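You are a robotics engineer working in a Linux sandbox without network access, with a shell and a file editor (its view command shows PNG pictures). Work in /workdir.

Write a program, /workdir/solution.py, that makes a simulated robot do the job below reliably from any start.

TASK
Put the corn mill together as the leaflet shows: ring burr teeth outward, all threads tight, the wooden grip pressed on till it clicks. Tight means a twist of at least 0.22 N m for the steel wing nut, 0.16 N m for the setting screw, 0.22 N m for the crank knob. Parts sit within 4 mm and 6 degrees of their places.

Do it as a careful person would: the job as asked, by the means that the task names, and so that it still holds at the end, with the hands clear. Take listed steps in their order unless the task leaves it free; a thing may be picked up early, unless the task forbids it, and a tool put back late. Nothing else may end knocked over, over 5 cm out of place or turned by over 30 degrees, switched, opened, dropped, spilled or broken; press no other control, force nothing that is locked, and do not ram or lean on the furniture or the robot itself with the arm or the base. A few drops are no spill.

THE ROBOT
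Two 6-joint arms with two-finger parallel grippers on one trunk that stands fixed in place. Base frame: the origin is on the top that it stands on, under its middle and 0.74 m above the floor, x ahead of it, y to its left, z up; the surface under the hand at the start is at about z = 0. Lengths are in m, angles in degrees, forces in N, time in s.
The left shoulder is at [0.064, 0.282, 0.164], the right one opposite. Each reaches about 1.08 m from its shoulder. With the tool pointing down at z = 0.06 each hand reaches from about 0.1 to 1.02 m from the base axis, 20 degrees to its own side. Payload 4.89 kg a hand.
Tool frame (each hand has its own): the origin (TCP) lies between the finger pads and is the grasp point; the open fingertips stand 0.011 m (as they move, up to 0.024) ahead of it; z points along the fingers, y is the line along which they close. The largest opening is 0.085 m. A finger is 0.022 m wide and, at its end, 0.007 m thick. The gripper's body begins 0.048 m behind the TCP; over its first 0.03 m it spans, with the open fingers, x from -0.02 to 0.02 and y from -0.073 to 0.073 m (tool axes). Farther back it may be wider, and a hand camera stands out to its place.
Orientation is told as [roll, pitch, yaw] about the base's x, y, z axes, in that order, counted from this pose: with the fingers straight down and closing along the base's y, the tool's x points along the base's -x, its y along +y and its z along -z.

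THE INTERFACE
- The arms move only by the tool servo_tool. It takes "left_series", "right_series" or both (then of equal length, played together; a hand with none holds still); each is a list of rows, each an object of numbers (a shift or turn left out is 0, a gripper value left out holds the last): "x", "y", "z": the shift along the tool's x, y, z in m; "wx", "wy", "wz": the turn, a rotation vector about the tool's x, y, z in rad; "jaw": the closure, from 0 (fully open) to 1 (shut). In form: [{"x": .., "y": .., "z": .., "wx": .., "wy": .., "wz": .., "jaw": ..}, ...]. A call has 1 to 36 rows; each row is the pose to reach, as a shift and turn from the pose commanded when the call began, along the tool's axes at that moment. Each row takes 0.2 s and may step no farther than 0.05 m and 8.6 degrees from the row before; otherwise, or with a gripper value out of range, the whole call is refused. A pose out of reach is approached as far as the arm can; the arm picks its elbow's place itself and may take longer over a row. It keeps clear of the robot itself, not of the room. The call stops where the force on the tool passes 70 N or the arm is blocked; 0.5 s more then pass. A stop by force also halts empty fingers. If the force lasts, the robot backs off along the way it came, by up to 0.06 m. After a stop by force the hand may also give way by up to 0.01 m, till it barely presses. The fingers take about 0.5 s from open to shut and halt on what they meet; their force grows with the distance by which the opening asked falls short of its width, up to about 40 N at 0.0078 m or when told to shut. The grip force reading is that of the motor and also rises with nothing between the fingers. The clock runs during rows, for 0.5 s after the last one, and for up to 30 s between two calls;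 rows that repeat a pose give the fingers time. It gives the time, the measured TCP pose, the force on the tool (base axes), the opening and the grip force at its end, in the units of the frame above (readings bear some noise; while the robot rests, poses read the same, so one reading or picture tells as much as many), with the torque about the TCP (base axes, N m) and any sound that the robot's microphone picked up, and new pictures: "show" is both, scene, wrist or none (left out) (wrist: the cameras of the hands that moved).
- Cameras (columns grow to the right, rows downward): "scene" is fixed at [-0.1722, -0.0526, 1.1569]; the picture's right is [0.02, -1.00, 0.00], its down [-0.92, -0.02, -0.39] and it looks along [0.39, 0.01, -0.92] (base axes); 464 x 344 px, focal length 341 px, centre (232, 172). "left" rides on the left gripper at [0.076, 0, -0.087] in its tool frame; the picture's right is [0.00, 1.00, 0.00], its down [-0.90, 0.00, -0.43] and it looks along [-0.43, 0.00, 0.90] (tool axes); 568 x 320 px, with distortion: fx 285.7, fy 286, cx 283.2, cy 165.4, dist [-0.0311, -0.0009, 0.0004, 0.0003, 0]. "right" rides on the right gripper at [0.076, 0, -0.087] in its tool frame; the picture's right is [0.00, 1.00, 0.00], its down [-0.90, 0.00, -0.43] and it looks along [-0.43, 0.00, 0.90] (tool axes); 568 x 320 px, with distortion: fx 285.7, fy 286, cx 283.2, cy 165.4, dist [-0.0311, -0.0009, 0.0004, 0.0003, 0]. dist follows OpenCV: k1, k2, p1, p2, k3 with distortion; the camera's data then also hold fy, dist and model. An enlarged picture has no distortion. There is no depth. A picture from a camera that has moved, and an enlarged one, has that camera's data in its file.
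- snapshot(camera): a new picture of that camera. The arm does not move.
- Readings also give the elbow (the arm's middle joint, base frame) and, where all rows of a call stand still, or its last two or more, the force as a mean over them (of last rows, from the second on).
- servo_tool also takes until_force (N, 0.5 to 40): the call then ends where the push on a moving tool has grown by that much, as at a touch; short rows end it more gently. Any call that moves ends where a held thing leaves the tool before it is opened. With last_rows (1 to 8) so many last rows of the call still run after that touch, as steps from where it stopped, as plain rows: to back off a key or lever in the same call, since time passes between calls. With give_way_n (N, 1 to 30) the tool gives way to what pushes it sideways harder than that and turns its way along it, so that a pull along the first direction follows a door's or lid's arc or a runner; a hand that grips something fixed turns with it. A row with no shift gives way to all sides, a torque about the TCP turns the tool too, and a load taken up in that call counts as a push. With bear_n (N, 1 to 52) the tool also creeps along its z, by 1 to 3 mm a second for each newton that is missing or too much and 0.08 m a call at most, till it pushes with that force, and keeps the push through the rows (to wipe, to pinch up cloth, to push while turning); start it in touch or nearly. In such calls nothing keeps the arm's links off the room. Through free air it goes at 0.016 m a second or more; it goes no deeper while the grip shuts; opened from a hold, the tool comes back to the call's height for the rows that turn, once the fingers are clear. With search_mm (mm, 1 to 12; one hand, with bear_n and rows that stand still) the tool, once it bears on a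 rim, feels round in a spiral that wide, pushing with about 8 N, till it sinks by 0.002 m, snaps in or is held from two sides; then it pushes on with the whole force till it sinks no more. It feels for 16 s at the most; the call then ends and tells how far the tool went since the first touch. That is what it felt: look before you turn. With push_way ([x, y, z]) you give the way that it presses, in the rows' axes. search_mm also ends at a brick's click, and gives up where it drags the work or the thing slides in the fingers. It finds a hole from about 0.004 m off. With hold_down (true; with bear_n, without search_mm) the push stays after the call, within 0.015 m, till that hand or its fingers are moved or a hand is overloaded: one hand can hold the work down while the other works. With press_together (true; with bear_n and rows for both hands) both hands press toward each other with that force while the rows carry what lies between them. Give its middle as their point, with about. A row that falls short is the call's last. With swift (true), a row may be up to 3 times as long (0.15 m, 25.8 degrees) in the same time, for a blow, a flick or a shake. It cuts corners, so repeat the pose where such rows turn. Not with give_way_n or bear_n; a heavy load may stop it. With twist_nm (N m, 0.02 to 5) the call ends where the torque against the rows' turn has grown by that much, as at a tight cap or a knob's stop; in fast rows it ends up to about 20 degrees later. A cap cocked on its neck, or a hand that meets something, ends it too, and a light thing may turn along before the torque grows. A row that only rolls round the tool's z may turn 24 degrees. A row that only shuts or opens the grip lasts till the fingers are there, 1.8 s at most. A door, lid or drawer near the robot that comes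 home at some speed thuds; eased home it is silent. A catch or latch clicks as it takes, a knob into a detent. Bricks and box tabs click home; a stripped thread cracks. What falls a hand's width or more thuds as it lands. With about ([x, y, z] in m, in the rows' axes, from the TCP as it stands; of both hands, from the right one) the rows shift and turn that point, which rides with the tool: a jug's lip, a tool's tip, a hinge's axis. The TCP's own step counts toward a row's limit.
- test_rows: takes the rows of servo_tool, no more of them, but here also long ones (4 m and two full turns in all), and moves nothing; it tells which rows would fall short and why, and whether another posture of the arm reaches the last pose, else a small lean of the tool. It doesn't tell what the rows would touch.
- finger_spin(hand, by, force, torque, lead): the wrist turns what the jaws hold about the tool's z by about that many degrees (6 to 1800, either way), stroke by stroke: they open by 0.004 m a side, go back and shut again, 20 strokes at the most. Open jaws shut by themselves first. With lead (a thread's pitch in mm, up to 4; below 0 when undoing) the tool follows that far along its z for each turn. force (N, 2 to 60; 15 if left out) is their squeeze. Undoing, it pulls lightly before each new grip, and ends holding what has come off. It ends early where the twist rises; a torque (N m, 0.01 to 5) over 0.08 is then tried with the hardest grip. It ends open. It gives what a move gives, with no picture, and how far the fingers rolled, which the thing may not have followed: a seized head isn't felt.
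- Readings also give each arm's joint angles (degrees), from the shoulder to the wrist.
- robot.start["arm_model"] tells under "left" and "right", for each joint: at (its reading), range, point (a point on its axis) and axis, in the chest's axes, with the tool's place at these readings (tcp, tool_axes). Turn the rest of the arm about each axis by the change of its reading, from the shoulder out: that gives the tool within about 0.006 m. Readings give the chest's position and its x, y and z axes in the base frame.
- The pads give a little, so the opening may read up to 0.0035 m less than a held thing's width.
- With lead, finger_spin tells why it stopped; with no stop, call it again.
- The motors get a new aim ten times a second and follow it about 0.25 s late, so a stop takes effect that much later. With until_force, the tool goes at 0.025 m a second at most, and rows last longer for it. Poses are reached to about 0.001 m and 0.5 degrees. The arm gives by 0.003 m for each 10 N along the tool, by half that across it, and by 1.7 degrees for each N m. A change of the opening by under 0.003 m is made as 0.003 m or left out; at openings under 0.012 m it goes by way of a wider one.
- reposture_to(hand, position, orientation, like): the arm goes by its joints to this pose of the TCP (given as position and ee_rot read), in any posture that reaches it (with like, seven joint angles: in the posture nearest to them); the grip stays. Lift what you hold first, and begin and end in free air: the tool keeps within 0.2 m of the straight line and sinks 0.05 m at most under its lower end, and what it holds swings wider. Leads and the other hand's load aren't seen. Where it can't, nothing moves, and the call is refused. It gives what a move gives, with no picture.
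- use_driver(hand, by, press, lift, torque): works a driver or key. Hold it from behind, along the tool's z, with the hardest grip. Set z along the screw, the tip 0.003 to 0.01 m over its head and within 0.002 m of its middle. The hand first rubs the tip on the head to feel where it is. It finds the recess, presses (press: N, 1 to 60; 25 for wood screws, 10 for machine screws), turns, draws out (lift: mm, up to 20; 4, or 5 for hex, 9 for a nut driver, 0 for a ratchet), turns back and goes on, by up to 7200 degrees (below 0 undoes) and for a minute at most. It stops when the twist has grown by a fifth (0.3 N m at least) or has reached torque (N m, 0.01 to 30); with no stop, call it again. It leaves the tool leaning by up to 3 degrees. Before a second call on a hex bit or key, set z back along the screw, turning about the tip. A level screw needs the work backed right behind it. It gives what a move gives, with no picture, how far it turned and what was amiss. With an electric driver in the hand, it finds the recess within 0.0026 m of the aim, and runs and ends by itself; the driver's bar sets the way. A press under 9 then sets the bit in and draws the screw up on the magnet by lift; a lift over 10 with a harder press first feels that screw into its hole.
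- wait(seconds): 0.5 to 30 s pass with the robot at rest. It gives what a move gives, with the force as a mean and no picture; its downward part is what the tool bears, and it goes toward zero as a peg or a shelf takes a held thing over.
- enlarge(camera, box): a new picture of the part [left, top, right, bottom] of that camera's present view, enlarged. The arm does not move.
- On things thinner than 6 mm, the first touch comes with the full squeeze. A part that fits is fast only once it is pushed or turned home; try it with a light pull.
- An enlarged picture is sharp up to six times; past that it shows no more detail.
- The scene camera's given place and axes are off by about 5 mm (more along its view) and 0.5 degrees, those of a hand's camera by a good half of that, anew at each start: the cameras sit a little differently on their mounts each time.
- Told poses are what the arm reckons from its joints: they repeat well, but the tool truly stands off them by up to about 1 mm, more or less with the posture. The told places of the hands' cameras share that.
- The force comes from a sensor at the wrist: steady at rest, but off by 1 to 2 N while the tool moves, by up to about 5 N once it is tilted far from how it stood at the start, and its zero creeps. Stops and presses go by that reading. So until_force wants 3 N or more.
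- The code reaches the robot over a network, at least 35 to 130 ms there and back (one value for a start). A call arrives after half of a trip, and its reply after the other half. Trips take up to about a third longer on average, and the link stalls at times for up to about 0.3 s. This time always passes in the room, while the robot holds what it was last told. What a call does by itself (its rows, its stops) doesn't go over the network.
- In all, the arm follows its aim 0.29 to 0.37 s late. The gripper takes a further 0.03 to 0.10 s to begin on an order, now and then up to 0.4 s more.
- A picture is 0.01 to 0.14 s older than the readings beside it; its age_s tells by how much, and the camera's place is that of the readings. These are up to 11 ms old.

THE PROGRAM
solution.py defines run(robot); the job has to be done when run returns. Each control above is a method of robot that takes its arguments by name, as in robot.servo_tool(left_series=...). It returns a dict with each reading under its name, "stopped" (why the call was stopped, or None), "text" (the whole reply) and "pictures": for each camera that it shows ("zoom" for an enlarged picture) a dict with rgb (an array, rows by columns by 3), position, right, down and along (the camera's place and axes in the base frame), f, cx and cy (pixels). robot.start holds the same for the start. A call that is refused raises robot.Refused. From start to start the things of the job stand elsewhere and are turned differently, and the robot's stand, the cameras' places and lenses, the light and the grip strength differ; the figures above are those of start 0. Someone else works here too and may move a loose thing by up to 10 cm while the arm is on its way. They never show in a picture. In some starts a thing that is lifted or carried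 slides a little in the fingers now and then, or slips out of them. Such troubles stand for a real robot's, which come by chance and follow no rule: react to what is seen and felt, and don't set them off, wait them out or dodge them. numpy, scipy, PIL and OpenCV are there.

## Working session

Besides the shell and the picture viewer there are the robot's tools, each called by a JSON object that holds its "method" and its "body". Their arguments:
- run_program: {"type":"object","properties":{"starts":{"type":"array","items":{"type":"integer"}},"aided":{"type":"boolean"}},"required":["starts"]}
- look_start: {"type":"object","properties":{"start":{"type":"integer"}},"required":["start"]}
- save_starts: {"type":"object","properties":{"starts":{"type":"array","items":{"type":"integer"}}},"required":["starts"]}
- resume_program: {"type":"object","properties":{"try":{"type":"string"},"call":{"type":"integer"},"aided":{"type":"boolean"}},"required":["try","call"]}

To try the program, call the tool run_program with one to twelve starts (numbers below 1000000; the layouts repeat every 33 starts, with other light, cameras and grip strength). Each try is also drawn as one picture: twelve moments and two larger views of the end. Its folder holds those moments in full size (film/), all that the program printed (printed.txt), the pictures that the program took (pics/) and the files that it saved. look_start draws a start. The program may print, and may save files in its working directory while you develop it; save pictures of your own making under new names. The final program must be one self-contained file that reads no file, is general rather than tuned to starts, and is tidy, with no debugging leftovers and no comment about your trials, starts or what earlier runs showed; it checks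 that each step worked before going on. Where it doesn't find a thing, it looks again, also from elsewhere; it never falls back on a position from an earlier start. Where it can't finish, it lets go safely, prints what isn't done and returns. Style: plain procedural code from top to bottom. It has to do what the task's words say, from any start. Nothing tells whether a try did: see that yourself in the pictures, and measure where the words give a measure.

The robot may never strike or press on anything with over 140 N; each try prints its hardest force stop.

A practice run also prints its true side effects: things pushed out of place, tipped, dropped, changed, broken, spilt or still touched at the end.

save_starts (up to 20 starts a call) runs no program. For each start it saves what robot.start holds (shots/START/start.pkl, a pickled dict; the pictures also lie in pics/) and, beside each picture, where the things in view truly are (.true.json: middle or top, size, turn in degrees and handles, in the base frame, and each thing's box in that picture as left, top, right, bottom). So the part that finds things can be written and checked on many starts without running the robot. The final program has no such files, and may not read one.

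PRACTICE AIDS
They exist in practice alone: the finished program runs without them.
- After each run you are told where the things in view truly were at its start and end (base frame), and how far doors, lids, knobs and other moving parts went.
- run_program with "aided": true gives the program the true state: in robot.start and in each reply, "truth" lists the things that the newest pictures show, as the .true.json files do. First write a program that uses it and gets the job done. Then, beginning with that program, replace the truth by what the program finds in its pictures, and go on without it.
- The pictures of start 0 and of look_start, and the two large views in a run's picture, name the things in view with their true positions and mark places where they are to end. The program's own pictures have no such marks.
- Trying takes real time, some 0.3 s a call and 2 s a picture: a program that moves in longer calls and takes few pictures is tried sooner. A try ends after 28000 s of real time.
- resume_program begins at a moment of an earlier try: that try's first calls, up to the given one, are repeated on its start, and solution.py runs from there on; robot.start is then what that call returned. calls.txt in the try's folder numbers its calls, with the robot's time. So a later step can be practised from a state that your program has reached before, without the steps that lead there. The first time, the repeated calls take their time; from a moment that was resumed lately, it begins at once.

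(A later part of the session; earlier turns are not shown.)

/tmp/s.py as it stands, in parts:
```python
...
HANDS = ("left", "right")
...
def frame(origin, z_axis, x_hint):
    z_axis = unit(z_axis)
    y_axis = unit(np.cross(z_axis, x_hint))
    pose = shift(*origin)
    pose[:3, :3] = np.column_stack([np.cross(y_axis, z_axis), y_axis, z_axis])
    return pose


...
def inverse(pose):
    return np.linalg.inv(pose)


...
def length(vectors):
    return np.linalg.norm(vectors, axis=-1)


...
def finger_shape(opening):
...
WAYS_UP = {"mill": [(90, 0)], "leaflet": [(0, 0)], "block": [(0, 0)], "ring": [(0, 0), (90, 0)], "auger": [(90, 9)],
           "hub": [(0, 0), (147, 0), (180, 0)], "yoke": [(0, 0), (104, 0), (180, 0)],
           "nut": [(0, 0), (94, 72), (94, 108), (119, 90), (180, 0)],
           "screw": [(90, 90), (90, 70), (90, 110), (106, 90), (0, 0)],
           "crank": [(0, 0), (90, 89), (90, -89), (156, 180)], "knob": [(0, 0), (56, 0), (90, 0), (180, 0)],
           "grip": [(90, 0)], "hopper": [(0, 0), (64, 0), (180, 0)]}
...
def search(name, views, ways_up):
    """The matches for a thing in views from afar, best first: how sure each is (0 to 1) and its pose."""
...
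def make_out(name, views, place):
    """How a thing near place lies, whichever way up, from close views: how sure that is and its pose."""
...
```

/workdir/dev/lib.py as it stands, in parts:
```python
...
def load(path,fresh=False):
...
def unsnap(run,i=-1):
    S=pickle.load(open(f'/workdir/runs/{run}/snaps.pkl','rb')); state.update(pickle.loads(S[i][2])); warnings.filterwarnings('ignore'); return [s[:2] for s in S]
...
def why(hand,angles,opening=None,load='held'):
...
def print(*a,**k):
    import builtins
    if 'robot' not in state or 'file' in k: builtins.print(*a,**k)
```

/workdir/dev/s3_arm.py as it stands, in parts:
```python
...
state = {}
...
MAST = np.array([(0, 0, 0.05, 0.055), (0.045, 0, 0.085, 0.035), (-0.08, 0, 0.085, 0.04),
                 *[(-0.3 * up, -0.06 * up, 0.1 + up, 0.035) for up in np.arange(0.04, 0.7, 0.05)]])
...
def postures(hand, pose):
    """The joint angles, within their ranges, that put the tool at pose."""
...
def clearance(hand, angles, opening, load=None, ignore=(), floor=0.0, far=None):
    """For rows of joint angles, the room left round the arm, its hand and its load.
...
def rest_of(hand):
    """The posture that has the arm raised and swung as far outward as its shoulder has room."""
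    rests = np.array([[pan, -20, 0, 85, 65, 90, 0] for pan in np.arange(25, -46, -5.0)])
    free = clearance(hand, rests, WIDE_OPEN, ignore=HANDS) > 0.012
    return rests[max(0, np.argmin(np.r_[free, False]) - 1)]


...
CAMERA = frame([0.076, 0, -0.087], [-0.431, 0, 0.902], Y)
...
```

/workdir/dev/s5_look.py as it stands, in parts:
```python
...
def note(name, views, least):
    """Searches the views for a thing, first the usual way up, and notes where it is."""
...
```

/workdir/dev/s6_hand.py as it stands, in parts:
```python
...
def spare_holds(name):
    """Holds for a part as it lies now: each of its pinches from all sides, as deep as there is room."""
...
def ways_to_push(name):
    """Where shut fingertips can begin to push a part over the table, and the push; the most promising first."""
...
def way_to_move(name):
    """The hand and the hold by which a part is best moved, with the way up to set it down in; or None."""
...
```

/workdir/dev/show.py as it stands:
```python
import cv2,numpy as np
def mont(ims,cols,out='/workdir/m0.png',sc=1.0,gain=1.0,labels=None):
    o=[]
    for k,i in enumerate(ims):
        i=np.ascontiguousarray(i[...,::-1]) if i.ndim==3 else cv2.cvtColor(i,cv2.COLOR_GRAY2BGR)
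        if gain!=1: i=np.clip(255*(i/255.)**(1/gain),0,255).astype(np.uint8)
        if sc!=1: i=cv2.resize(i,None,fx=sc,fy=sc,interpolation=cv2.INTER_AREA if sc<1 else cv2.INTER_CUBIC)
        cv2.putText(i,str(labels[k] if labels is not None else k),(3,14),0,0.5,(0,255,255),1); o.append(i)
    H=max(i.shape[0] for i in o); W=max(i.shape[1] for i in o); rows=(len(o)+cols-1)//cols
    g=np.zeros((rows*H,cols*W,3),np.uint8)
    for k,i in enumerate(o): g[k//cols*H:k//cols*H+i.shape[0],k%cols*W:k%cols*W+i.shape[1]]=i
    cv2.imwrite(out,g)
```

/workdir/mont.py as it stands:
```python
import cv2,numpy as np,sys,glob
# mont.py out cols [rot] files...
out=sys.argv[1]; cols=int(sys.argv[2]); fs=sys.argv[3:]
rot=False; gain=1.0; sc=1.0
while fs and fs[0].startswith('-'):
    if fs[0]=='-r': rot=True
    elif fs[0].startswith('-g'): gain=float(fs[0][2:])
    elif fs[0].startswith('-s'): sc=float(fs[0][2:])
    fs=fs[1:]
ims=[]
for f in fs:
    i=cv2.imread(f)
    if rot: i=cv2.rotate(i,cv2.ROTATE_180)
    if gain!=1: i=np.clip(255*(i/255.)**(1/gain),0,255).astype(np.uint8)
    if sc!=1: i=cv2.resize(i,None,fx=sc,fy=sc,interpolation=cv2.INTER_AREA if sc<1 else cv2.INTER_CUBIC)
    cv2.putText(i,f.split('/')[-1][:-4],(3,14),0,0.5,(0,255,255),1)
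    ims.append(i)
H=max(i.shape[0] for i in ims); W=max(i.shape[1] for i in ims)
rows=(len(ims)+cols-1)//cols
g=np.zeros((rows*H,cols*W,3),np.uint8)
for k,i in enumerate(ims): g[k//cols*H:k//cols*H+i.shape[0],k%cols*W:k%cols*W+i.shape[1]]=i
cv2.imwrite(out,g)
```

{"method": "run_program", "body": {"starts": [20,21,22,23,24,25,26,27,28,29,30,31]}}

```text
start 20: the program ran to its end; ended at 2142 s after 991 calls; force stops 0; side effects: none; picture: runs/041_start20/film.png
truly, at the start (base frame, m): ring burr middle [0.194, 0.09, 0.005], turned 141.0 degrees; mill auger middle [0.409, -0.244, 0.02], turned 0.0 degrees; hub burr middle [0.148, -0.123, 0.015], turned 135.0 degrees; mill yoke middle [0.268, -0.113, 0.01], turned 173.0 degrees; corn mill crank middle [0.124, 0.271, 0.03], turned 37.0 degrees; corn hopper middle [0.511, 0.212, 0.045], turned 109.0 degrees; steel wing nut middle [0.472, -0.027, 0.009], turned -126.0 degrees; steel wing nut middle [0.364, -0.107, 0.009], turned 104.0 degrees; setting screw middle [0.494, -0.212, 0.009], turned 166.0 degrees; crank knob middle [0.503, -0.091, 0.01], turned 39.0 degrees; crank grip middle [0.377, 0.205, 0.015], turned 80.0 degrees
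truly, at the end (base frame, m): ring burr middle [0.361, -0.008, 0.134], turned 174.0 degrees; hub burr middle [0.359, -0.03, 0.134], turned -6.0 degrees; mill yoke middle [0.356, -0.063, 0.134], turned -98.0 degrees; corn hopper middle [0.368, 0.053, 0.214], turned -121.0 degrees; steel wing nut middle [0.294, -0.064, 0.135], turned -6.0 degrees; steel wing nut middle [0.417, -0.076, 0.135], turned 174.0 degrees; setting screw middle [0.355, -0.068, 0.134], turned -6.0 degrees; crank knob middle [0.378, 0.144, 0.137], turned -6.0 degrees; crank grip middle [0.381, 0.169, 0.039], turned -6.0 degrees
ring, attempt 1: the ring has slipped out of the fingers
yoke, attempt 1: the yoke has slipped out of the fingers

start 21: the program ran to its end; ended at 1920 s after 880 calls; force stops 0; side effects: none; picture: runs/041_start21/film.png
truly, at the start (base frame, m): ring burr middle [0.193, 0.001, 0.005], turned 80.0 degrees; mill auger middle [0.415, -0.126, 0.02], turned 22.0 degrees; hub burr middle [0.084, -0.265, 0.015], turned 159.0 degrees; mill yoke middle [0.192, -0.104, 0.01], turned -108.0 degrees; corn mill crank middle [0.31, 0.316, 0.03], turned -48.0 degrees; corn hopper middle [0.544, 0.079, 0.045], turned -118.0 degrees; steel wing nut middle [0.289, 0.189, 0.009], turned 35.0 degrees; steel wing nut middle [0.274, -0.287, 0.009], turned 70.0 degrees; setting screw middle [0.202, -0.203, 0.009], turned -174.0 degrees; crank knob middle [0.366, 0.192, 0.01], turned -4.0 degrees; crank grip middle [0.204, 0.106, 0.015], turned 122.0 degrees; leaflet middle [0.672, -0.242, 0.133], turned -91.0 degrees; screw block middle [0.333, -0.349, 0.018], turned -94.0 degrees
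truly, at the end (base frame, m): ring burr middle [0.338, 0.027, 0.134], turned -4.0 degrees; mill auger middle [0.343, 0.092, 0.134], turned 176.0 degrees; hub burr middle [0.336, 0.005, 0.134], turned 176.0 degrees; mill yoke middle [0.335, -0.028, 0.134], turned 87.0 degrees; corn mill crank middle [0.35, 0.185, 0.087], turned 176.0 degrees; corn hopper middle [0.343, 0.089, 0.214], turned -92.0 degrees; crank knob middle [0.346, 0.18, 0.133], turned 176.0 degrees; crank grip middle [0.353, 0.205, 0.039], turned -4.0 degrees

start 22: the program ran to its end; ended at 2095 s after 947 calls; force stops 0; side effects: none; picture: runs/041_start22/film.png
truly, at the start (base frame, m): ring burr middle [0.541, -0.024, 0.005], turned -177.0 degrees; mill auger middle [0.48, -0.286, 0.02], turned 15.0 degrees; hub burr middle [0.249, -0.447, 0.015], turned 8.0 degrees; mill yoke middle [0.438, -0.131, 0.01], turned 107.0 degrees; corn mill crank middle [0.346, 0.205, 0.03], turned -9.0 degrees; corn hopper middle [0.395, 0.412, 0.045], turned 3.0 degrees; steel wing nut middle [0.243, -0.242, 0.009], turned 7.0 degrees; steel wing nut middle [0.489, 0.053, 0.009], turned -28.0 degrees; setting screw middle [0.319, -0.27, 0.009], turned -30.0 degrees; crank knob middle [0.551, 0.14, 0.01], turned -121.0 degrees; crank grip middle [0.242, 0.39, 0.015], turned 49.0 degrees; leaflet middle [0.658, -0.325, 0.133], turned -85.0 degrees
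truly, at the end (base frame, m): ring burr middle [0.35, -0.059, 0.134], turned 1.0 degrees; mill auger middle [0.349, 0.006, 0.134], turned -179.0 degrees; hub burr middle [0.35, -0.081, 0.134], turned -179.0 degrees; mill yoke middle [0.351, -0.114, 0.134], turned 3.0 degrees; corn mill crank middle [0.35, 0.1, 0.087], turned -179.0 degrees; corn hopper middle [0.35, 0.003, 0.214], turned 78.0 degrees; steel wing nut middle [0.289, -0.122, 0.135], turned 1.0 degrees; steel wing nut middle [0.413, -0.121, 0.135], turned 1.0 degrees; setting screw middle [0.351, -0.12, 0.134], turned 1.0 degrees; crank knob middle [0.347, 0.094, 0.137], turned -179.0 degrees; crank grip middle [0.351, 0.119, 0.039], turned -179.0 degrees
knob, attempt 1: the knob has slipped out of the fingers

start 23: the program ran to its end; ended at 1752 s after 783 calls; force stops 0; side effects: none; picture: runs/041_start23/film.png
truly, at the start (base frame, m): ring burr middle [0.196, -0.174, 0.005], turned 24.0 degrees; mill auger middle [0.391, -0.334, 0.02], turned 4.0 degrees; hub burr middle [0.186, -0.37, 0.015], turned -5.0 degrees; mill yoke middle [0.552, -0.612, 0.01], turned -132.0 degrees; corn mill crank middle [0.306, 0.062, 0.03], turned -94.0 degrees; corn hopper middle [0.512, 0.207, 0.045], turned 151.0 degrees; steel wing nut middle [0.427, 0.027, 0.009], turned 28.0 degrees; steel wing nut middle [0.2, 0.073, 0.009], turned -56.0 degrees; setting screw middle [0.562, -0.382, 0.009], turned 11.0 degrees; crank knob middle [0.541, -0.115, 0.01], turned -56.0 degrees; crank grip middle [0.188, 0.25, 0.015], turned -40.0 degrees; leaflet middle [0.712, -0.278, 0.133], turned -82.0 degrees; screw block middle [0.393, -0.51, 0.018], turned -88.0 degrees
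truly, at the end (base frame, m): ring burr middle [0.358, -0.136, 0.134], turned 2.0 degrees; mill auger middle [0.355, -0.07, 0.134], turned 3.0 degrees; hub burr middle [0.359, -0.158, 0.134], turned 3.0 degrees; mill yoke middle [0.361, -0.19, 0.134], turned -88.0 degrees; corn mill crank middle [0.352, 0.023, 0.088], turned -173.0 degrees; corn hopper middle [0.356, -0.074, 0.214], turned -178.0 degrees; setting screw middle [0.361, -0.196, 0.134], turned 2.0 degrees; crank knob middle [0.353, 0.017, 0.137], turned 2.0 degrees; crank grip middle [0.352, 0.043, 0.039], turned 2.0 degrees

start 24: the program ran to its end; ended at 1790 s after 782 calls; force stops 0; side effects: none; picture: runs/041_start24/film.png
truly, at the start (base frame, m): ring burr middle [0.215, -0.246, 0.005], turned 50.0 degrees; mill auger middle [0.462, -0.221, 0.02], turned 20.0 degrees; hub burr middle [0.215, -0.414, 0.015], turned 118.0 degrees; mill yoke middle [0.259, -0.055, 0.01], turned 174.0 degrees; corn mill crank middle [0.345, 0.257, 0.03], turned -66.0 degrees; corn hopper middle [0.473, 0.27, 0.045], turned -94.0 degrees; steel wing nut middle [0.316, -0.158, 0.009], turned 39.0 degrees; steel wing nut middle [0.513, -0.026, 0.009], turned -88.0 degrees; setting screw middle [0.5, -0.378, 0.009], turned -60.0 degrees; crank knob middle [0.253, 0.101, 0.01], turned -35.0 degrees; crank grip middle [0.141, 0.249, 0.015], turned -154.0 degrees; leaflet middle [0.683, -0.287, 0.133], turned -91.0 degrees
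truly, at the end (base frame, m): ring burr middle [0.365, -0.018, 0.134], turned 174.0 degrees; mill auger middle [0.372, 0.047, 0.134], turned -6.0 degrees; hub burr middle [0.362, -0.039, 0.134], turned 174.0 degrees; mill yoke middle [0.36, -0.072, 0.134], turned -39.0 degrees; corn mill crank middle [0.383, 0.14, 0.088], turned 176.0 degrees; corn hopper middle [0.372, 0.044, 0.214], turned -72.0 degrees; steel wing nut middle [0.42, -0.086, 0.135], turned 174.0 degrees; steel wing nut middle [0.296, -0.073, 0.135], turned -6.0 degrees; setting screw middle [0.359, -0.078, 0.134], turned -6.0 degrees; crank knob middle [0.381, 0.134, 0.131], turned -5.0 degrees; crank grip middle [0.388, 0.16, 0.039], turned -6.0 degrees

start 25: the program ran to its end; ended at 793 s after 325 calls; force stops 0; side effects: none; picture: runs/041_start25/film.png
truly, at the start (base frame, m): ring burr middle [0.537, -0.025, 0.005], turned 41.0 degrees; mill auger middle [0.465, -0.33, 0.02], turned 15.0 degrees; hub burr middle [0.224, -0.426, 0.015], turned -10.0 degrees; mill yoke middle [0.231, -0.266, 0.01], turned -87.0 degrees; corn mill crank middle [0.212, 0.316, 0.03], turned 4.0 degrees; corn hopper middle [0.478, 0.164, 0.045], turned 169.0 degrees; steel wing nut middle [0.217, -0.03, 0.009], turned 75.0 degrees; steel wing nut middle [0.116, -0.021, 0.009], turned 107.0 degrees; setting screw middle [0.321, -0.548, 0.009], turned 73.0 degrees; crank knob middle [0.184, 0.098, 0.01], turned -116.0 degrees; crank grip middle [0.541, 0.353, 0.015], turned 94.0 degrees; leaflet middle [0.651, -0.4, 0.133], turned -94.0 degrees; screw block middle [0.348, -0.467, 0.018], turned -94.0 degrees
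truly, at the end (base frame, m): ring burr middle [0.352, -0.091, 0.134], turned 176.0 degrees; mill auger middle [0.356, -0.024, 0.134], turned -6.0 degrees; hub burr middle [0.351, -0.111, 0.134], turned -6.0 degrees; mill yoke middle [0.349, -0.146, 0.134], turned 87.0 degrees; corn mill crank middle [0.212, 0.316, 0.03], turned 4.0 degrees; corn hopper middle [0.478, 0.164, 0.045], turned 169.0 degrees; steel wing nut middle [-0.008, -0.065, 0.006], turned -103.0 degrees; steel wing nut middle [0.116, -0.021, 0.009], turned 107.0 degrees; setting screw middle [0.321, -0.548, 0.009], turned 73.0 degrees; crank knob middle [0.184, 0.098, 0.01], turned -116.0 degrees; crank grip middle [0.541, 0.353, 0.015], turned 94.0 degrees
nut 1, attempt 1: the nut 1 has slipped out of the fingers
nut 1, attempt 2: the nut 1 can't be picked up
nut 1, attempt 3: the nut 1 can't be picked up
nut 1, attempt 4: the nut 1 can't be picked up
nut 1, attempt 5: the nut 1 can't be picked up
nut 1, attempt 6: the nut 1 can't be picked up
nut 1, attempt 7: the nut 1 can't be picked up
nut 1, attempt 8: the nut 1 can't be picked up
nut 1, attempt 9: the nut 1 can't be picked up
nut 1, attempt 10: the nut 1 can't be picked up
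Stopped, as the nut 1 could not be fitted. Not done: nut 1, nut 2, screw, crank, knob, grip, hopper.

start 26: the program ran to its end; ended at 1835 s after 812 calls; force stops 0; side effects: none; picture: runs/041_start26/film.png
truly, at the start (base frame, m): ring burr middle [0.276, -0.102, 0.005], turned 65.0 degrees; mill auger middle [0.448, -0.148, 0.02], turned 9.0 degrees; hub burr middle [0.228, -0.335, 0.015], turned 38.0 degrees; mill yoke middle [0.377, -0.17, 0.01], turned -2.0 degrees; corn mill crank middle [0.334, 0.463, 0.03], turned -20.0 degrees; corn hopper middle [0.331, 0.286, 0.045], turned -133.0 degrees; steel wing nut middle [0.489, 0.053, 0.009], turned -16.0 degrees; steel wing nut middle [0.214, 0.02, 0.009], turned 128.0 degrees; setting screw middle [0.27, -0.224, 0.009], turned 73.0 degrees; crank knob middle [0.188, 0.1, 0.01], turned 69.0 degrees; crank grip middle [0.505, 0.236, 0.015], turned -75.0 degrees; leaflet middle [0.699, -0.111, 0.133], turned -87.0 degrees; screw block middle [0.377, -0.315, 0.018], turned -92.0 degrees
truly, at the end (base frame, m): ring burr middle [0.37, 0.061, 0.134], turned -2.0 degrees; mill auger middle [0.373, 0.126, 0.134], turned 178.0 degrees; hub burr middle [0.369, 0.039, 0.134], turned 178.0 degrees; mill yoke middle [0.369, 0.006, 0.134], turned 147.0 degrees; corn mill crank middle [0.377, 0.219, 0.087], turned 178.0 degrees; corn hopper middle [0.373, 0.123, 0.214], turned -91.0 degrees; steel wing nut middle [0.43, -0.004, 0.135], turned -2.0 degrees; steel wing nut middle [0.306, 0.001, 0.135], turned -2.0 degrees; setting screw middle [0.369, 0.0, 0.134], turned -2.0 degrees; crank knob middle [0.373, 0.213, 0.136], turned 178.0 degrees; crank grip middle [0.38, 0.239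, 0.039], turned -2.0 degrees

start 27: the program ran to its end; ended at 1989 s after 916 calls; force stops 0; side effects: none; picture: runs/041_start27/film.png
truly, at the start (base frame, m): ring burr middle [0.314, -0.304, 0.005], turned -16.0 degrees; mill auger middle [0.415, -0.231, 0.02], turned -5.0 degrees; hub burr middle [0.13, -0.283, 0.015], turned 103.0 degrees; mill yoke middle [0.226, -0.113, 0.01], turned -91.0 degrees; corn mill crank middle [0.132, 0.304, 0.03], turned 2.0 degrees; corn hopper middle [0.171, 0.105, 0.045], turned 68.0 degrees; steel wing nut middle [0.475, -0.028, 0.009], turned 76.0 degrees; steel wing nut middle [0.318, 0.098, 0.009], turned -147.0 degrees; setting screw middle [0.281, -0.317, 0.018], turned 36.0 degrees; crank knob middle [0.37, 0.17, 0.01], turned 20.0 degrees; crank grip middle [0.455, 0.189, 0.015], turned 128.0 degrees; leaflet middle [0.653, -0.264, 0.133], turned -78.0 degrees; screw block middle [0.357, -0.426, 0.018], turned -94.0 degrees
truly, at the end (base frame, m): ring burr middle [0.364, -0.051, 0.134], turned -4.0 degrees; mill auger middle [0.369, 0.014, 0.134], turned 177.0 degrees; hub burr middle [0.362, -0.072, 0.134], turned 177.0 degrees; mill yoke middle [0.36, -0.105, 0.134], turned -102.0 degrees; corn mill crank middle [0.377, 0.108, 0.088], turned -177.0 degrees; corn hopper middle [0.369, 0.011, 0.214], turned -160.0 degrees; steel wing nut middle [0.298, -0.108, 0.135], turned -4.0 degrees; steel wing nut middle [0.421, -0.117, 0.135], turned 176.0 degrees; setting screw middle [0.36, -0.111, 0.134], turned -4.0 degrees; crank knob middle [0.373, 0.102, 0.134], turned 176.0 degrees; crank grip middle [0.379, 0.127, 0.039], turned 176.0 degrees

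start 28: the program ran to its end; ended at 2081 s after 950 calls; force stops 0; side effects: none; picture: runs/041_start28/film.png
truly, at the start (base frame, m): ring burr middle [0.108, -0.28, 0.005], turned -43.0 degrees; mill auger middle [0.493, -0.381, 0.02], turned 10.0 degrees; hub burr middle [0.252, -0.488, 0.015], turned -151.0 degrees; mill yoke middle [0.336, -0.323, 0.01], turned 34.0 degrees; corn mill crank middle [0.352, 0.038, 0.03], turned -68.0 degrees; corn hopper middle [0.494, -0.01, 0.045], turned 176.0 degrees; setting screw middle [0.233, -0.624, 0.009], turned -21.0 degrees; crank knob middle [0.502, -0.123, 0.01], turned -167.0 degrees; crank grip middle [0.414, 0.187, 0.015], turned 103.0 degrees
truly, at the end (base frame, m): ring burr middle [0.332, -0.176, 0.134], turned -176.0 degrees; mill auger middle [0.328, -0.111, 0.134], turned 4.0 degrees; hub burr middle [0.333, -0.198, 0.134], turned -176.0 degrees; mill yoke middle [0.336, -0.231, 0.134], turned -86.0 degrees; corn mill crank middle [0.323, -0.018, 0.088], turned -172.0 degrees; corn hopper middle [0.329, -0.115, 0.214], turned -15.0 degrees; steel wing nut middle [0.398, -0.234, 0.135], turned -176.0 degrees; setting screw middle [0.336, -0.237, 0.134], turned 4.0 degrees; crank knob middle [0.319, -0.024, 0.134], turned -176.0 degrees; crank grip middle [0.322, 0.002, 0.039], turned 3.0 degrees
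nut 2, attempt 1: the nut 2 does not get tight

start 29: the program ran to its end; ended at 24 s after 12 calls; force stops 0; side effects: none; picture: runs/041_start29/film.png
truly, at the start (base frame, m): ring burr middle [0.311, -0.155, 0.005], turned -18.0 degrees; mill auger middle [0.426, -0.303, 0.02], turned -5.0 degrees; hub burr middle [0.114, -0.103, 0.015], turned -41.0 degrees; mill yoke middle [0.332, -0.321, 0.01], turned -24.0 degrees; corn mill crank middle [0.189, 0.37, 0.03], turned 175.0 degrees; corn hopper middle [0.342, 0.119, 0.045], turned 91.0 degrees; steel wing nut middle [0.469, -0.034, 0.009], turned -155.0 degrees; setting screw middle [0.354, -0.574, 0.009], turned 54.0 degrees; crank knob middle [0.483, -0.112, 0.01], turned -101.0 degrees; crank grip middle [0.251, 0.276, 0.015], turned -103.0 degrees; leaflet middle [0.64, -0.32, 0.133], turned -93.0 degrees; screw block middle [0.336, -0.46, 0.018], turned -88.0 degrees
truly, at the end (base frame, m): ring burr middle [0.311, -0.155, 0.005], turned -18.0 degrees; mill auger middle [0.426, -0.303, 0.02], turned -5.0 degrees; hub burr middle [0.114, -0.103, 0.015], turned -41.0 degrees; mill yoke middle [0.332, -0.321, 0.01], turned -24.0 degrees; corn mill crank middle [0.189, 0.37, 0.03], turned 175.0 degrees; corn hopper middle [0.342, 0.119, 0.045], turned 91.0 degrees; steel wing nut middle [0.175, -0.219, 0.009], turned 113.0 degrees; steel wing nut middle [0.469, -0.034, 0.009], turned -155.0 degrees; setting screw middle [0.354, -0.574, 0.009], turned 54.0 degrees; crank knob middle [0.483, -0.112, 0.01], turned -101.0 degrees; crank grip middle [0.251, 0.276, 0.015], turned -103.0 degrees
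Stopped, as the mill is not where it seemed to be. Not done: ring, auger, hub, yoke, nut 1, nut 2, screw, crank, knob, grip, hopper.

start 30: the program ran to its end; ended at 1830 s after 828 calls; force stops 1, the hardest at 73 N; side effects: none; picture: runs/041_start30/film.png
truly, at the start (base frame, m): ring burr middle [0.145, -0.076, 0.005], turned -51.0 degrees; mill auger middle [0.453, -0.211, 0.02], turned 15.0 degrees; hub burr middle [0.171, -0.284, 0.015], turned -87.0 degrees; mill yoke middle [0.279, -0.125, 0.01], turned -9.0 degrees; corn mill crank middle [0.583, 0.069, 0.03], turned -137.0 degrees; corn hopper middle [0.474, 0.355, 0.045], turned -16.0 degrees; setting screw middle [0.27, -0.321, 0.009], turned -6.0 degrees; crank knob middle [0.216, 0.191, 0.01], turned 63.0 degrees; crank grip middle [0.206, 0.253, 0.015], turned 6.0 degrees; leaflet middle [0.633, -0.229, 0.133], turned -97.0 degrees
truly, at the end (base frame, m): ring burr middle [0.354, 0.026, 0.134], turned 177.0 degrees; mill auger middle [0.358, 0.091, 0.134], turned 177.0 degrees; hub burr middle [0.353, 0.004, 0.134], turned -3.0 degrees; mill yoke middle [0.351, -0.028, 0.134], turned 57.0 degrees; corn mill crank middle [0.364, 0.185, 0.087], turned 177.0 degrees; corn hopper middle [0.358, 0.088, 0.214], turned 26.0 degrees; setting screw middle [0.351, -0.034, 0.134], turned -3.0 degrees; crank knob middle [0.363, 0.179, 0.131], turned -3.0 degrees; crank grip middle [0.366, 0.205, 0.039], turned -3.0 degrees
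auger, attempt 1: stopped in row 22 (right hand): the force on the tool passed its limit at 73 N (the readings are from after the stop); the commanded pose is now the measured one

start 31: the program ran to its end; ended at 2116 s after 943 calls; force stops 0; side effects: none; picture: runs/041_start31/film.png
truly, at the start (base frame, m): ring burr middle [0.215, -0.353, 0.005], turned 24.0 degrees; mill auger middle [0.444, -0.179, 0.02], turned -7.0 degrees; hub burr middle [0.152, -0.064, 0.015], turned 172.0 degrees; mill yoke middle [0.298, -0.188, 0.01], turned 8.0 degrees; corn mill crank middle [0.496, 0.188, 0.03], turned 33.0 degrees; corn hopper middle [0.455, 0.028, 0.045], turned 91.0 degrees; steel wing nut middle [0.273, 0.264, 0.009], turned -154.0 degrees; steel wing nut middle [0.198, 0.114, 0.009], turned 24.0 degrees; setting screw middle [0.168, -0.174, 0.009], turned -100.0 degrees; crank knob middle [0.359, 0.279, 0.01], turned -23.0 degrees; crank grip middle [0.281, 0.51, 0.015], turned -140.0 degrees; leaflet middle [0.659, -0.258, 0.133], turned -89.0 degrees
truly, at the end (base frame, m): ring burr middle [0.321, 0.008, 0.134], turned -177.0 degrees; mill auger middle [0.317, 0.073, 0.134], turned -177.0 degrees; hub burr middle [0.322, -0.014, 0.134], turned 3.0 degrees; mill yoke middle [0.325, -0.046, 0.134], turned 105.0 degrees; corn mill crank middle [0.314, 0.167, 0.087], turned -176.0 degrees; corn hopper middle [0.318, 0.07, 0.214], turned 109.0 degrees; steel wing nut middle [0.263, -0.058, 0.135], turned -177.0 degrees; steel wing nut middle [0.386, -0.05, 0.135], turned -177.0 degrees; setting screw middle [0.325, -0.052, 0.134], turned 3.0 degrees; crank knob middle [0.315, 0.161, 0.134], turned 3.0 degrees;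 crank grip middle [0.314, 0.187, 0.039], turned -177.0 degrees
crank, attempt 1: the crank has slipped out of the fingers
knob, attempt 1: the knob has slipped out of the fingers
```

```bash
cd /workdir; cp solution.py data/sol_041.py; ls runs/041_start29/pics; cat runs/041_start29/calls.txt; python mont.py m0.png 3 runs/041_start29/pics/*.png
```

```text
000_left.json
000_left.png
000_right.json
000_right.png
000_scene.json
000_scene.png
002_zoom.json
002_zoom.png
005_zoom.json
005_zoom.png
009_zoom.json
009_zoom.png
012_zoom.json
012_zoom.png
014_zoom.json
014_zoom.png
1 2.7 s servo_tool
2 2.7 s enlarge
3 5.4 s servo_tool
4 5.5 s enlarge
5 10.5 s servo_tool
6 13.2 s servo_tool
7 13.3 s enlarge
8 16.2 s servo_tool
9 16.2 s enlarge
10 20.9 s servo_tool
11 20.9 s enlarge
12 23.6 s servo_tool
```

View /workdir/m0.png

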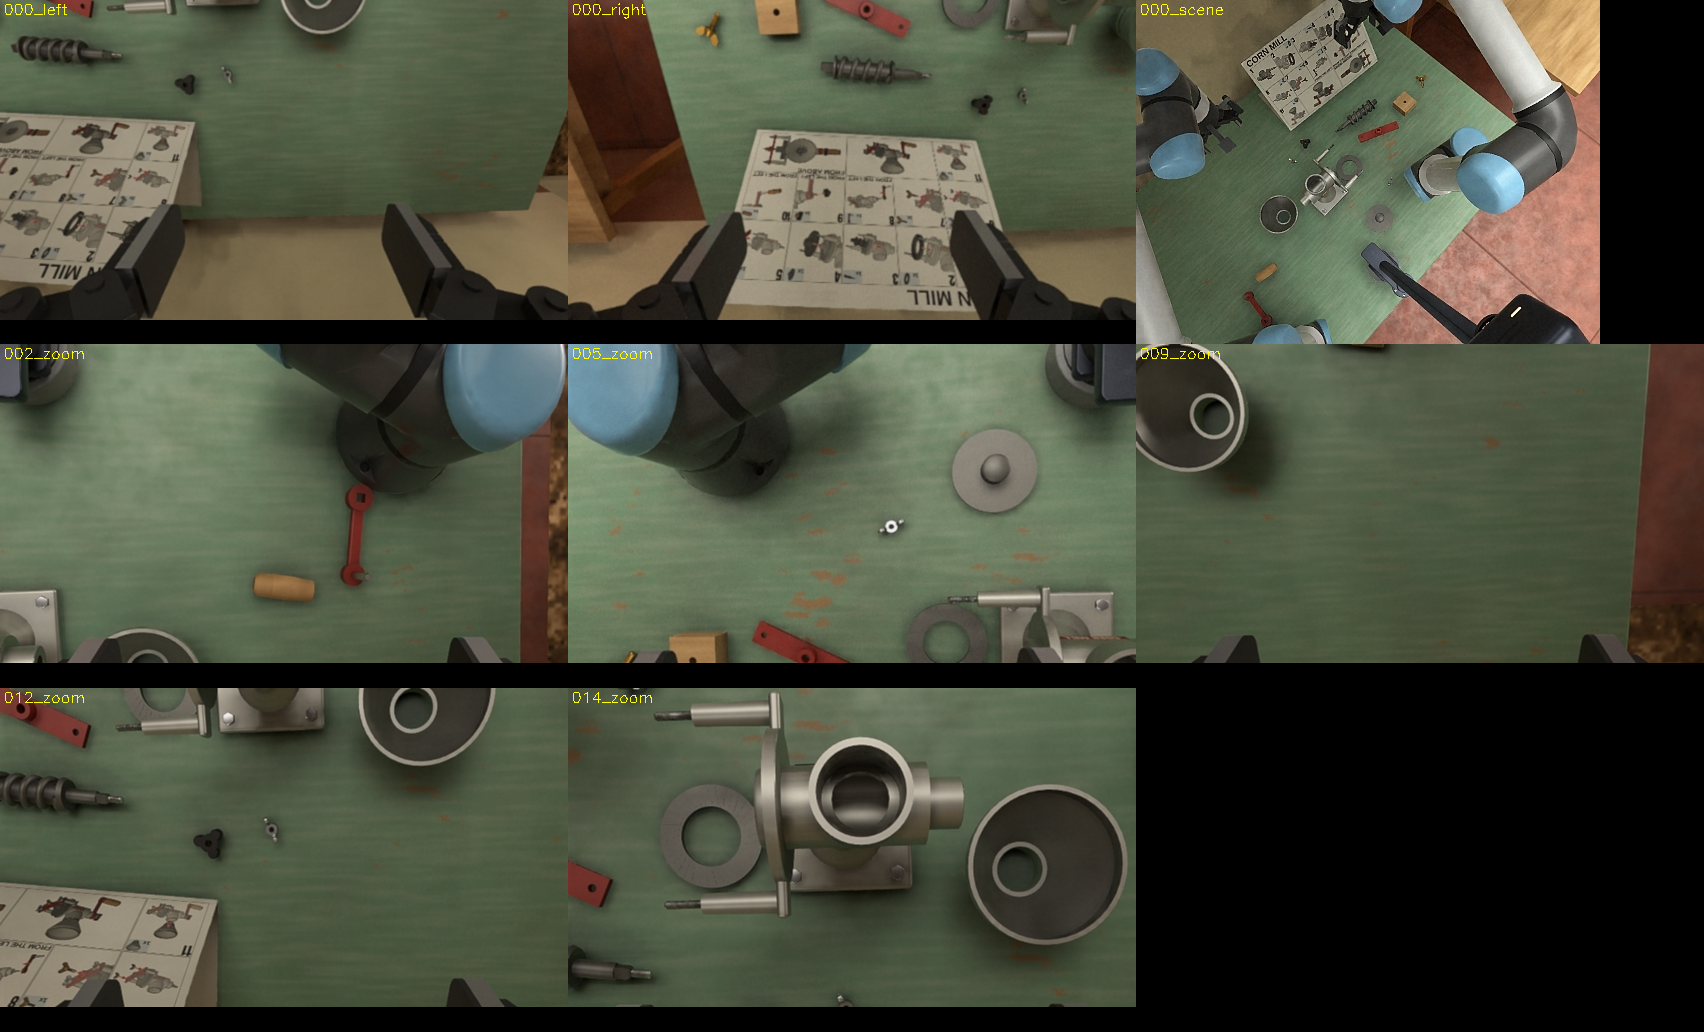

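```bash
cd /workdir/dev; cat ../runs/041_start29/pics/014_zoom.json; cat >> lib.py <<'E'

def pics(run):
    """views rebuilt from the pictures of a clean run"""
    import json
    M={h:{'error':np.eye(4),'views':[]} for h in HANDS}; out=[]
    calls=[int(l.split()[0]) for l in open(f'/workdir/runs/{run}/calls.txt') if 'enlarge' in l]
    for f,n in zip(sorted(glob.glob(f'/workdir/runs/{run}/pics/*_zoom.json'),key=lambda f:int(os.path.basename(f).split('_')[0])),calls):
        j=json.load(open(f)); T=frame(j['position'],j['along'],j['right']); tool=T@inverse(CAMERA)
        out.append(dict(rgb=cv2.imread(f[:-4]+'png')[...,::-1].copy(),told=T,f=j['f'],centre=np.array([j['cx'],j['cy']])-.5,mount={'error':np.eye(4)},maps={},robot=MAST,fingers=[(finger_shape(.085),tool)],tool=tool,id=n,file=os.path.basename(f)[:-5]))
    return out
E
python - <<'E'
from lib import *
V=pics('041_start29'); state.update(things={},fitted=set())
print(note('hopper',V[:2],0.4),state['things'])
for vs in (V[:4],V):
    for s,P in search('mill',vs,WAYS_UP['mill'])[:3]: print(round(s,2),P[:3,3],P[:3,2])
    print()
E
grep -h "note mill" ../runs/03[6-8]*/log.txt ../runs/040*/log.txt | awk '{print $5}' | sort | tr '\n' ' '
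```

```text
{"position": [0.358, -0.0301, 0.4981], "right": [0.0028, 1.0, -0.001], "down": [0.9974, -0.0027, 0.0717], "along": [0.0717, -0.0011, -0.9974], "f": 537.9, "cx": 283.5, "cy": 243.7, "age_s": 0.044}False {}
0.22 [ 0.3613 -0.0282  0.1348] [ 0.9945  0.0036 -0.1043]
0.14 [ 0.2629 -0.0483  0.1348] [-0.9976 -0.0664 -0.0181]
0.13 [0.3482 0.0714 0.135 ] [ 0.1867 -0.9813 -0.0467]

0.55 [ 0.3019 -0.0812  0.1352] [ 0.0254 -0.9997 -0.0011]
0.16 [ 0.3001 -0.1023  0.1347] [-0.0425 -0.9989  0.0177]
0.15 [ 0.2566 -0.0404  0.1331] [-0.9985 -0.047   0.0286]

0.34 0.36 0.38 0.44 0.45 0.45 0.46 0.46 0.49 0.49 0.49 0.5 0.5 0.51 0.51 0.51 0.52 0.52 0.52 0.52 0.52 0.52 0.52 0.53 0.53 0.53 0.54 0.54 0.54 0.54 0.54 0.54 0.54 0.54 0.55 0.55 0.55 0.55 0.56 0.56 0.57 0.58 
```

```bash
cd /workdir/dev; python - <<'E'
from lib import *
V=pics('041_start25')
for v in V[-22:]: print(v['id'],v['file'],v['told'][:3,3].round(2),v['told'][:3,2].round(2))
E
cd ..; python mont.py m0.png 3 $(ls runs/041_start25/pics/*zoom.png | tail -6)
```

```text
229 268_zoom [ 0.25 -0.12  0.48] [ 0.23 -0.   -0.97]
231 270_zoom [ 0.43 -0.3   0.55] [ 0.24 -0.05 -0.97]
233 272_zoom [ 0.3  -0.06  0.55] [ 0.09  0.07 -0.99]
235 274_zoom [ 0.2  -0.17  0.55] [ 0.06 -0.18 -0.98]
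237 277_zoom [ 0.16 -0.02  0.22] [-0.29 -0.24 -0.92]
239 279_zoom [ 0.11 -0.18  0.22] [-0.2   0.56 -0.8 ]
242 282_zoom [-0.05 -0.14  0.21] [ 0.56  0.2  -0.8 ]
265 307_zoom [ 0.2  -0.07  0.48] [-0.19 -0.   -0.98]
267 309_zoom [ 0.15 -0.02  0.22] [-0.29 -0.24 -0.92]
269 311_zoom [ 0.11 -0.18  0.22] [-0.2   0.56 -0.8 ]
272 315_zoom [-0.06 -0.14  0.22] [ 0.56  0.21 -0.8 ]
295 340_zoom [ 0.2  -0.08  0.48] [-0.26  0.   -0.97]
297 342_zoom [ 0.43 -0.3   0.55] [ 0.24 -0.05 -0.97]
299 344_zoom [ 0.3  -0.06  0.55] [ 0.1   0.07 -0.99]
301 346_zoom [ 0.1  -0.    0.22] [-0.37 -0.39 -0.84]
308 354_zoom [-0.07 -0.17  0.22] [ 0.1   0.42 -0.9 ]
310 356_zoom [-0.13 -0.06  0.22] [ 0.46 -0.15 -0.87]
315 361_zoom [ 0.2  -0.17  0.55] [ 0.06 -0.18 -0.98]
317 363_zoom [ 0.41 -0.25  0.22] [-0.1  -0.42 -0.9 ]
319 365_zoom [ 0.46 -0.41  0.22] [-0.29  0.25 -0.92]
321 368_zoom [ 0.25 -0.29  0.22] [ 0.56 -0.2  -0.8 ]
324 371_zoom [ 0.2  -0.08  0.48] [-0.26  0.   -0.97]
```

View /workdir/m0.png

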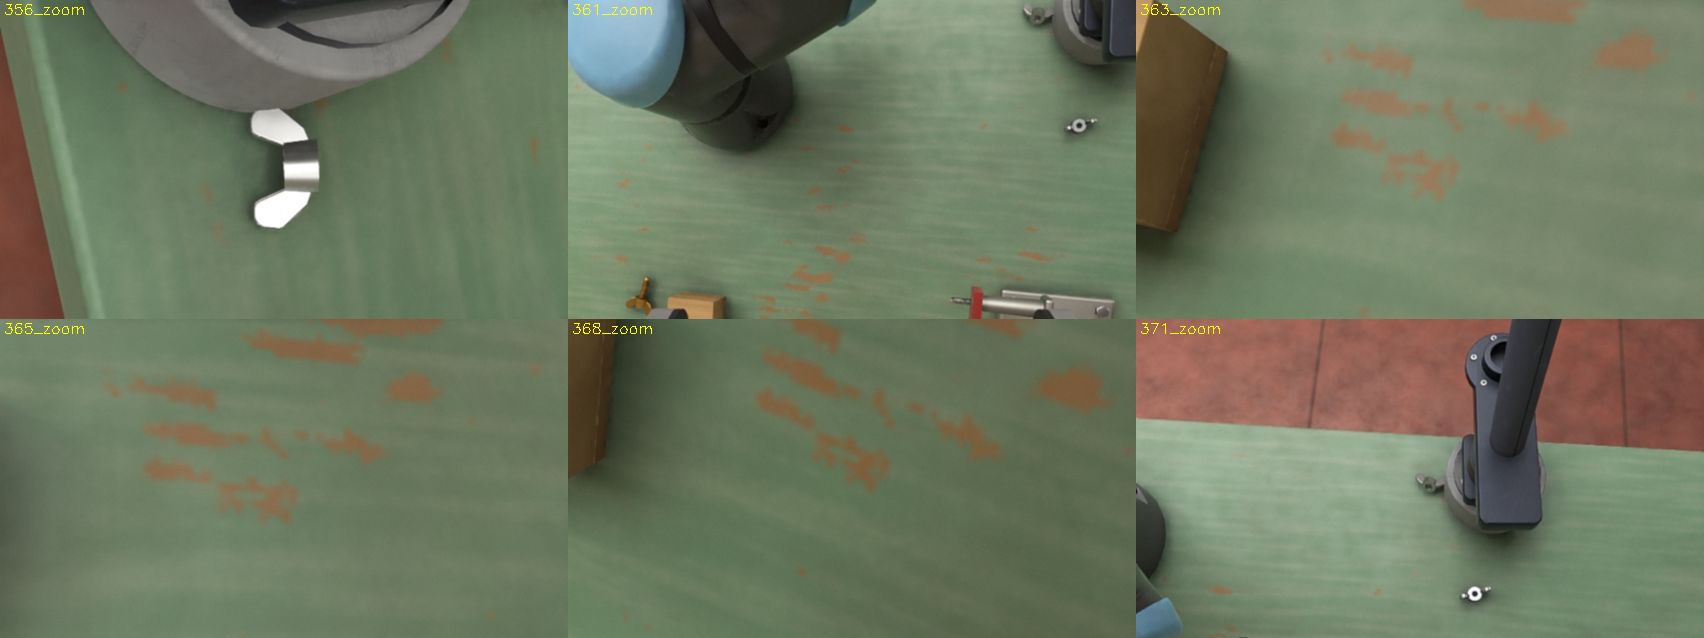

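```bash
cd /workdir/dev; cat > t_mast.py <<'E'
from lib import *
import collections,time
unsnap('040_start84',0)
state['held']=dict.fromkeys(HANDS)
for n in list(state['things']):
    if n not in('mill','leaflet'): del state['things'][n]
state['fitted']=set()
for h in HANDS: state['readings'][h+'_joint angles']=rest_of(h); state['readings'][h+'_grip_width']=.085
V=pics('041_start25'); vs=[v for v in V if v['id'] in(237,239,242)]
s,P=make_out('nut 1',vs,np.array([-.008,-.065,0])); print(s,P)
state['things']['nut 1']=P
print(way_to_move('nut 1'))
C=collections.Counter(); best=[]
for tool,push in ways_to_push('nut 1'):
    if length(push)>.05: continue
    for h in HANDS:
        ps=postures(h,tool)
        if not ps: C[h,'noik']+=1
        for a in ps:
            c=clearance(h,a,0,None,(),-.02)[0]; best.append((c,h,push.round(3),tool[:3,2].round(2),a.round()))
best.sort(key=lambda b:-b[0])
for b in best[:14]: print(b,why(b[1],b[4],0,None))
best=[]
for hold in spare_holds('nut 1'):
    for h in HANDS:
        for a in postures(h,P@hold['pose']): best.append((clearance(h,a,hold['opening'],None,['nut 1'],-.02)[0],h,hold['opening'],(P@hold['pose'])[:3,2].round(2),a.round()))
best.sort(key=lambda b:-b[0])
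for b in best[:5]: print(b,why(b[1],b[4],b[2],None))
E
python t_mast.py
```

```text
0.040135853 [[-0.8753  0.4759  0.0863 -0.0124]
 [-0.1662 -0.4635  0.8704 -0.0537]
 [ 0.4542  0.7475  0.4848  0.0105]
 [ 0.      0.      0.      1.    ]]
None
(np.float64(0.0026805324574748005), 'left', array([0.   , 0.035, 0.   ]), array([ 0.  ,  0.64, -0.77]), array([85., 37.,  0., 88., 85., 93., 86.])) other 2 mast 4 floor 6
(np.float64(0.002680532457474634), 'left', array([0.   , 0.035, 0.   ]), array([ 0.  ,  0.64, -0.77]), array([ 85.,  37.,   0.,  88.,  85.,  93., -94.])) other 2 mast 4 floor 6
(np.float64(0.002680532457474495), 'right', array([0.   , 0.035, 0.   ]), array([ 0.  ,  0.64, -0.77]), array([ 68.,  -3.,   0., 146.,   1., -76.,  73.])) mast 6 floor 6 nut 1 12
(np.float64(0.0026805324574744396), 'right', array([0.   , 0.035, 0.   ]), array([ 0.  ,  0.64, -0.77]), array([  68.,   -3.,    0.,  146.,    1.,  -76., -107.])) mast 6 floor 6 nut 1 12
(np.float64(0.002669485439147183), 'right', array([0.009, 0.034, 0.   ]), array([ 0.  ,  0.64, -0.77]), array([ 70.,  -3.,   0., 145.,   1., -77., -91.])) mast 0 nut 1 7 floor 9
(np.float64(0.002669485439147183), 'right', array([0.009, 0.034, 0.   ]), array([-0.  ,  0.64, -0.77]), array([ 70.,  -3.,   0., 145.,   1., -77.,  89.])) mast 0 nut 1 7 floor 9
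(np.float64(0.0026694854391471137), 'left', array([0.009, 0.034, 0.   ]), array([-0.  ,  0.64, -0.77]), array([  85.,   37.,    0.,   88.,   85.,   93., -109.])) other 2 mast 4 floor 4
(np.float64(0.0026694854391471), 'left', array([0.009, 0.034, 0.   ]), array([ 0.  ,  0.64, -0.77]), array([85., 37.,  0., 88., 85., 93., 71.])) other 2 mast 4 floor 4
(np.float64(0.0016300884280878933), 'left', array([0.018, 0.03 , 0.   ]), array([ 0.  ,  0.64, -0.77]), array([86., 36.,  0., 89., 85., 93., 57.])) mast -1 nut 1 6 other 7
(np.float64(0.001630088428087477), 'left', array([0.018, 0.03 , 0.   ]), array([-0.  ,  0.64, -0.77]), array([  86.,   36.,    0.,   89.,   85.,   93., -123.])) mast -1 nut 1 6 other 7
(np.float64(0.0016300884280874214), 'right', array([0.018, 0.03 , 0.   ]), array([ 0.  ,  0.64, -0.77]), array([ 72.,  -2.,   0., 144.,   1., -79., -74.])) mast -3 nut 1 5 floor 6
(np.float64(0.0016300884280873104), 'right', array([0.018, 0.03 , 0.   ]), array([-0.  ,  0.64, -0.77]), array([ 72.,  -2.,   0., 144.,   1., -79., 106.])) mast -3 nut 1 5 floor 6
(np.float64(0.0010554831663368916), 'right', array([0.025, 0.025, 0.   ]), array([ 0.45,  0.45, -0.77]), array([106.,  19.,   0., 153., 194., 124., -35.])) mast -2 floor 6 nut 1 7
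(np.float64(0.001055483166336628), 'right', array([0.025, 0.025, 0.   ]), array([ 0.45,  0.45, -0.77]), array([106.,  19.,   0., 153., 194., 124., 145.])) mast -2 floor 6 nut 1 7
(np.float64(-0.026904321334242212), 'right', 0.048, array([-0.22,  0.25, -0.94]), array([ 67.,  16.,   0., 122., -33., -73., 159.])) mast -25 nut 1 5 floor 7
(np.float64(-0.026904321334242226), 'right', 0.048, array([-0.22,  0.25, -0.94]), array([ 67.,  16.,   0., 122., -33., -73., 159.])) mast -25 nut 1 5 floor 7
(np.float64(-0.02690432133424231), 'right', 0.048, array([-0.22,  0.25, -0.94]), array([ 67.,  -1.,   0., 152., 160.,  73., -21.])) mast -25 floor 3 nut 1 5
(np.float64(-0.026904321334242323), 'left', 0.048, array([-0.22,  0.25, -0.94]), array([ 77.,  19.,   0., 116., 117.,  81., 165.])) mast -31 floor 1 nut 1 6
(np.float64(-0.02690432133424235), 'left', 0.048, array([-0.22,  0.25, -0.94]), array([ 77.,  19.,   0., 116., 117.,  81., 165.])) mast -31 floor 1 nut 1 6
```

```bash
cd /workdir/dev; sed -n 80,120p mock.py; cat ../runs/041_start25/calls.txt | sed -n 212,230p
```

```text
    if time.process_time()-T1>240: raise RuntimeError('too long')
for k,v in dict(look_for=m_look_for,insert=m_insert,set_down=m_set_down,find_socket=m_socket,note=m_note,log=m_log,picture=lambda *a:{},both_views=lambda *a:[],see_load=lambda *a:0,see_part=m_see,
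    look_closely=lambda *a:True,calibrate=lambda *a:0,log_things=lambda:0).items(): setattr(lib,k,v)
def m_twist(h,a): return 0 if opening_of(h)>R.stop[h]+.003 else 1
lib.twist_on=m_twist
_route=lib.route
def m_route(h,g): state['goal']=(h,g); return _route(h,g)
lib.route=m_route
def m_snap(tag=''): state['stack']=[f'{f.name}:{f.lineno}' for f in traceback.extract_stack()[2:-2]]; SN.append((tag,0,pickle.dumps({k:x for k,x in state.items() if k not in('robot','mounts','lenses')})))
lib.snap=m_snap
SLIP=float(sys.argv[3]) if sys.argv[3:] else 0
for seed in (range(int(sys.argv[1]),int(sys.argv[2])) if sys.argv[2]!='-' else map(int,sys.argv[1].split(','))):
    RNG=np.random.default_rng(seed); TRUE=layout(RNG); R=Robot(); EV=[]; DONE=[]; SN=[]; T1=time.process_time()
    try: lib._run(R)
    except Exception as e: EV.append('CRASH '+(str(e) if 'too long' in str(e) else traceback.format_exc()[-500:]))
    if SN: os.makedirs(f'/workdir/runs/mock/{seed}',exist_ok=True); pickle.dump(SN,open(f'/workdir/runs/mock/{seed}/snaps.pkl','wb'))
    from itertools import groupby
    ev=[k+(f' x{n}' if n>1 else '') for k,g in groupby(EV) for n in [len(list(g))]]
    builtins.print(seed,'OK' if len(DONE)==11 else 'FAIL '+list(SEATS)[len(DONE)],TRUE['mill'][:2,3].round(2),f'{time.process_time()-T1:.0f}s','; '.join(ev)[:900],flush=True)
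212 463.2 s servo_tool
213 466.3 s servo_tool
214 466.4 s enlarge
215 468.0 s servo_tool
216 469.9 s servo_tool
217 471.0 s servo_tool
218 472.1 s servo_tool
219 473.2 s servo_tool
220 475.9 s servo_tool
221 477.4 s servo_tool
222 478.7 s servo_tool
223 481.8 s servo_tool
224 484.6 s servo_tool
225 487.7 s servo_tool
226 490.1 s servo_tool
227 492.0 s servo_tool
228 494.7 s servo_tool
229 494.8 s enlarge
230 498.5 s servo_tool
```

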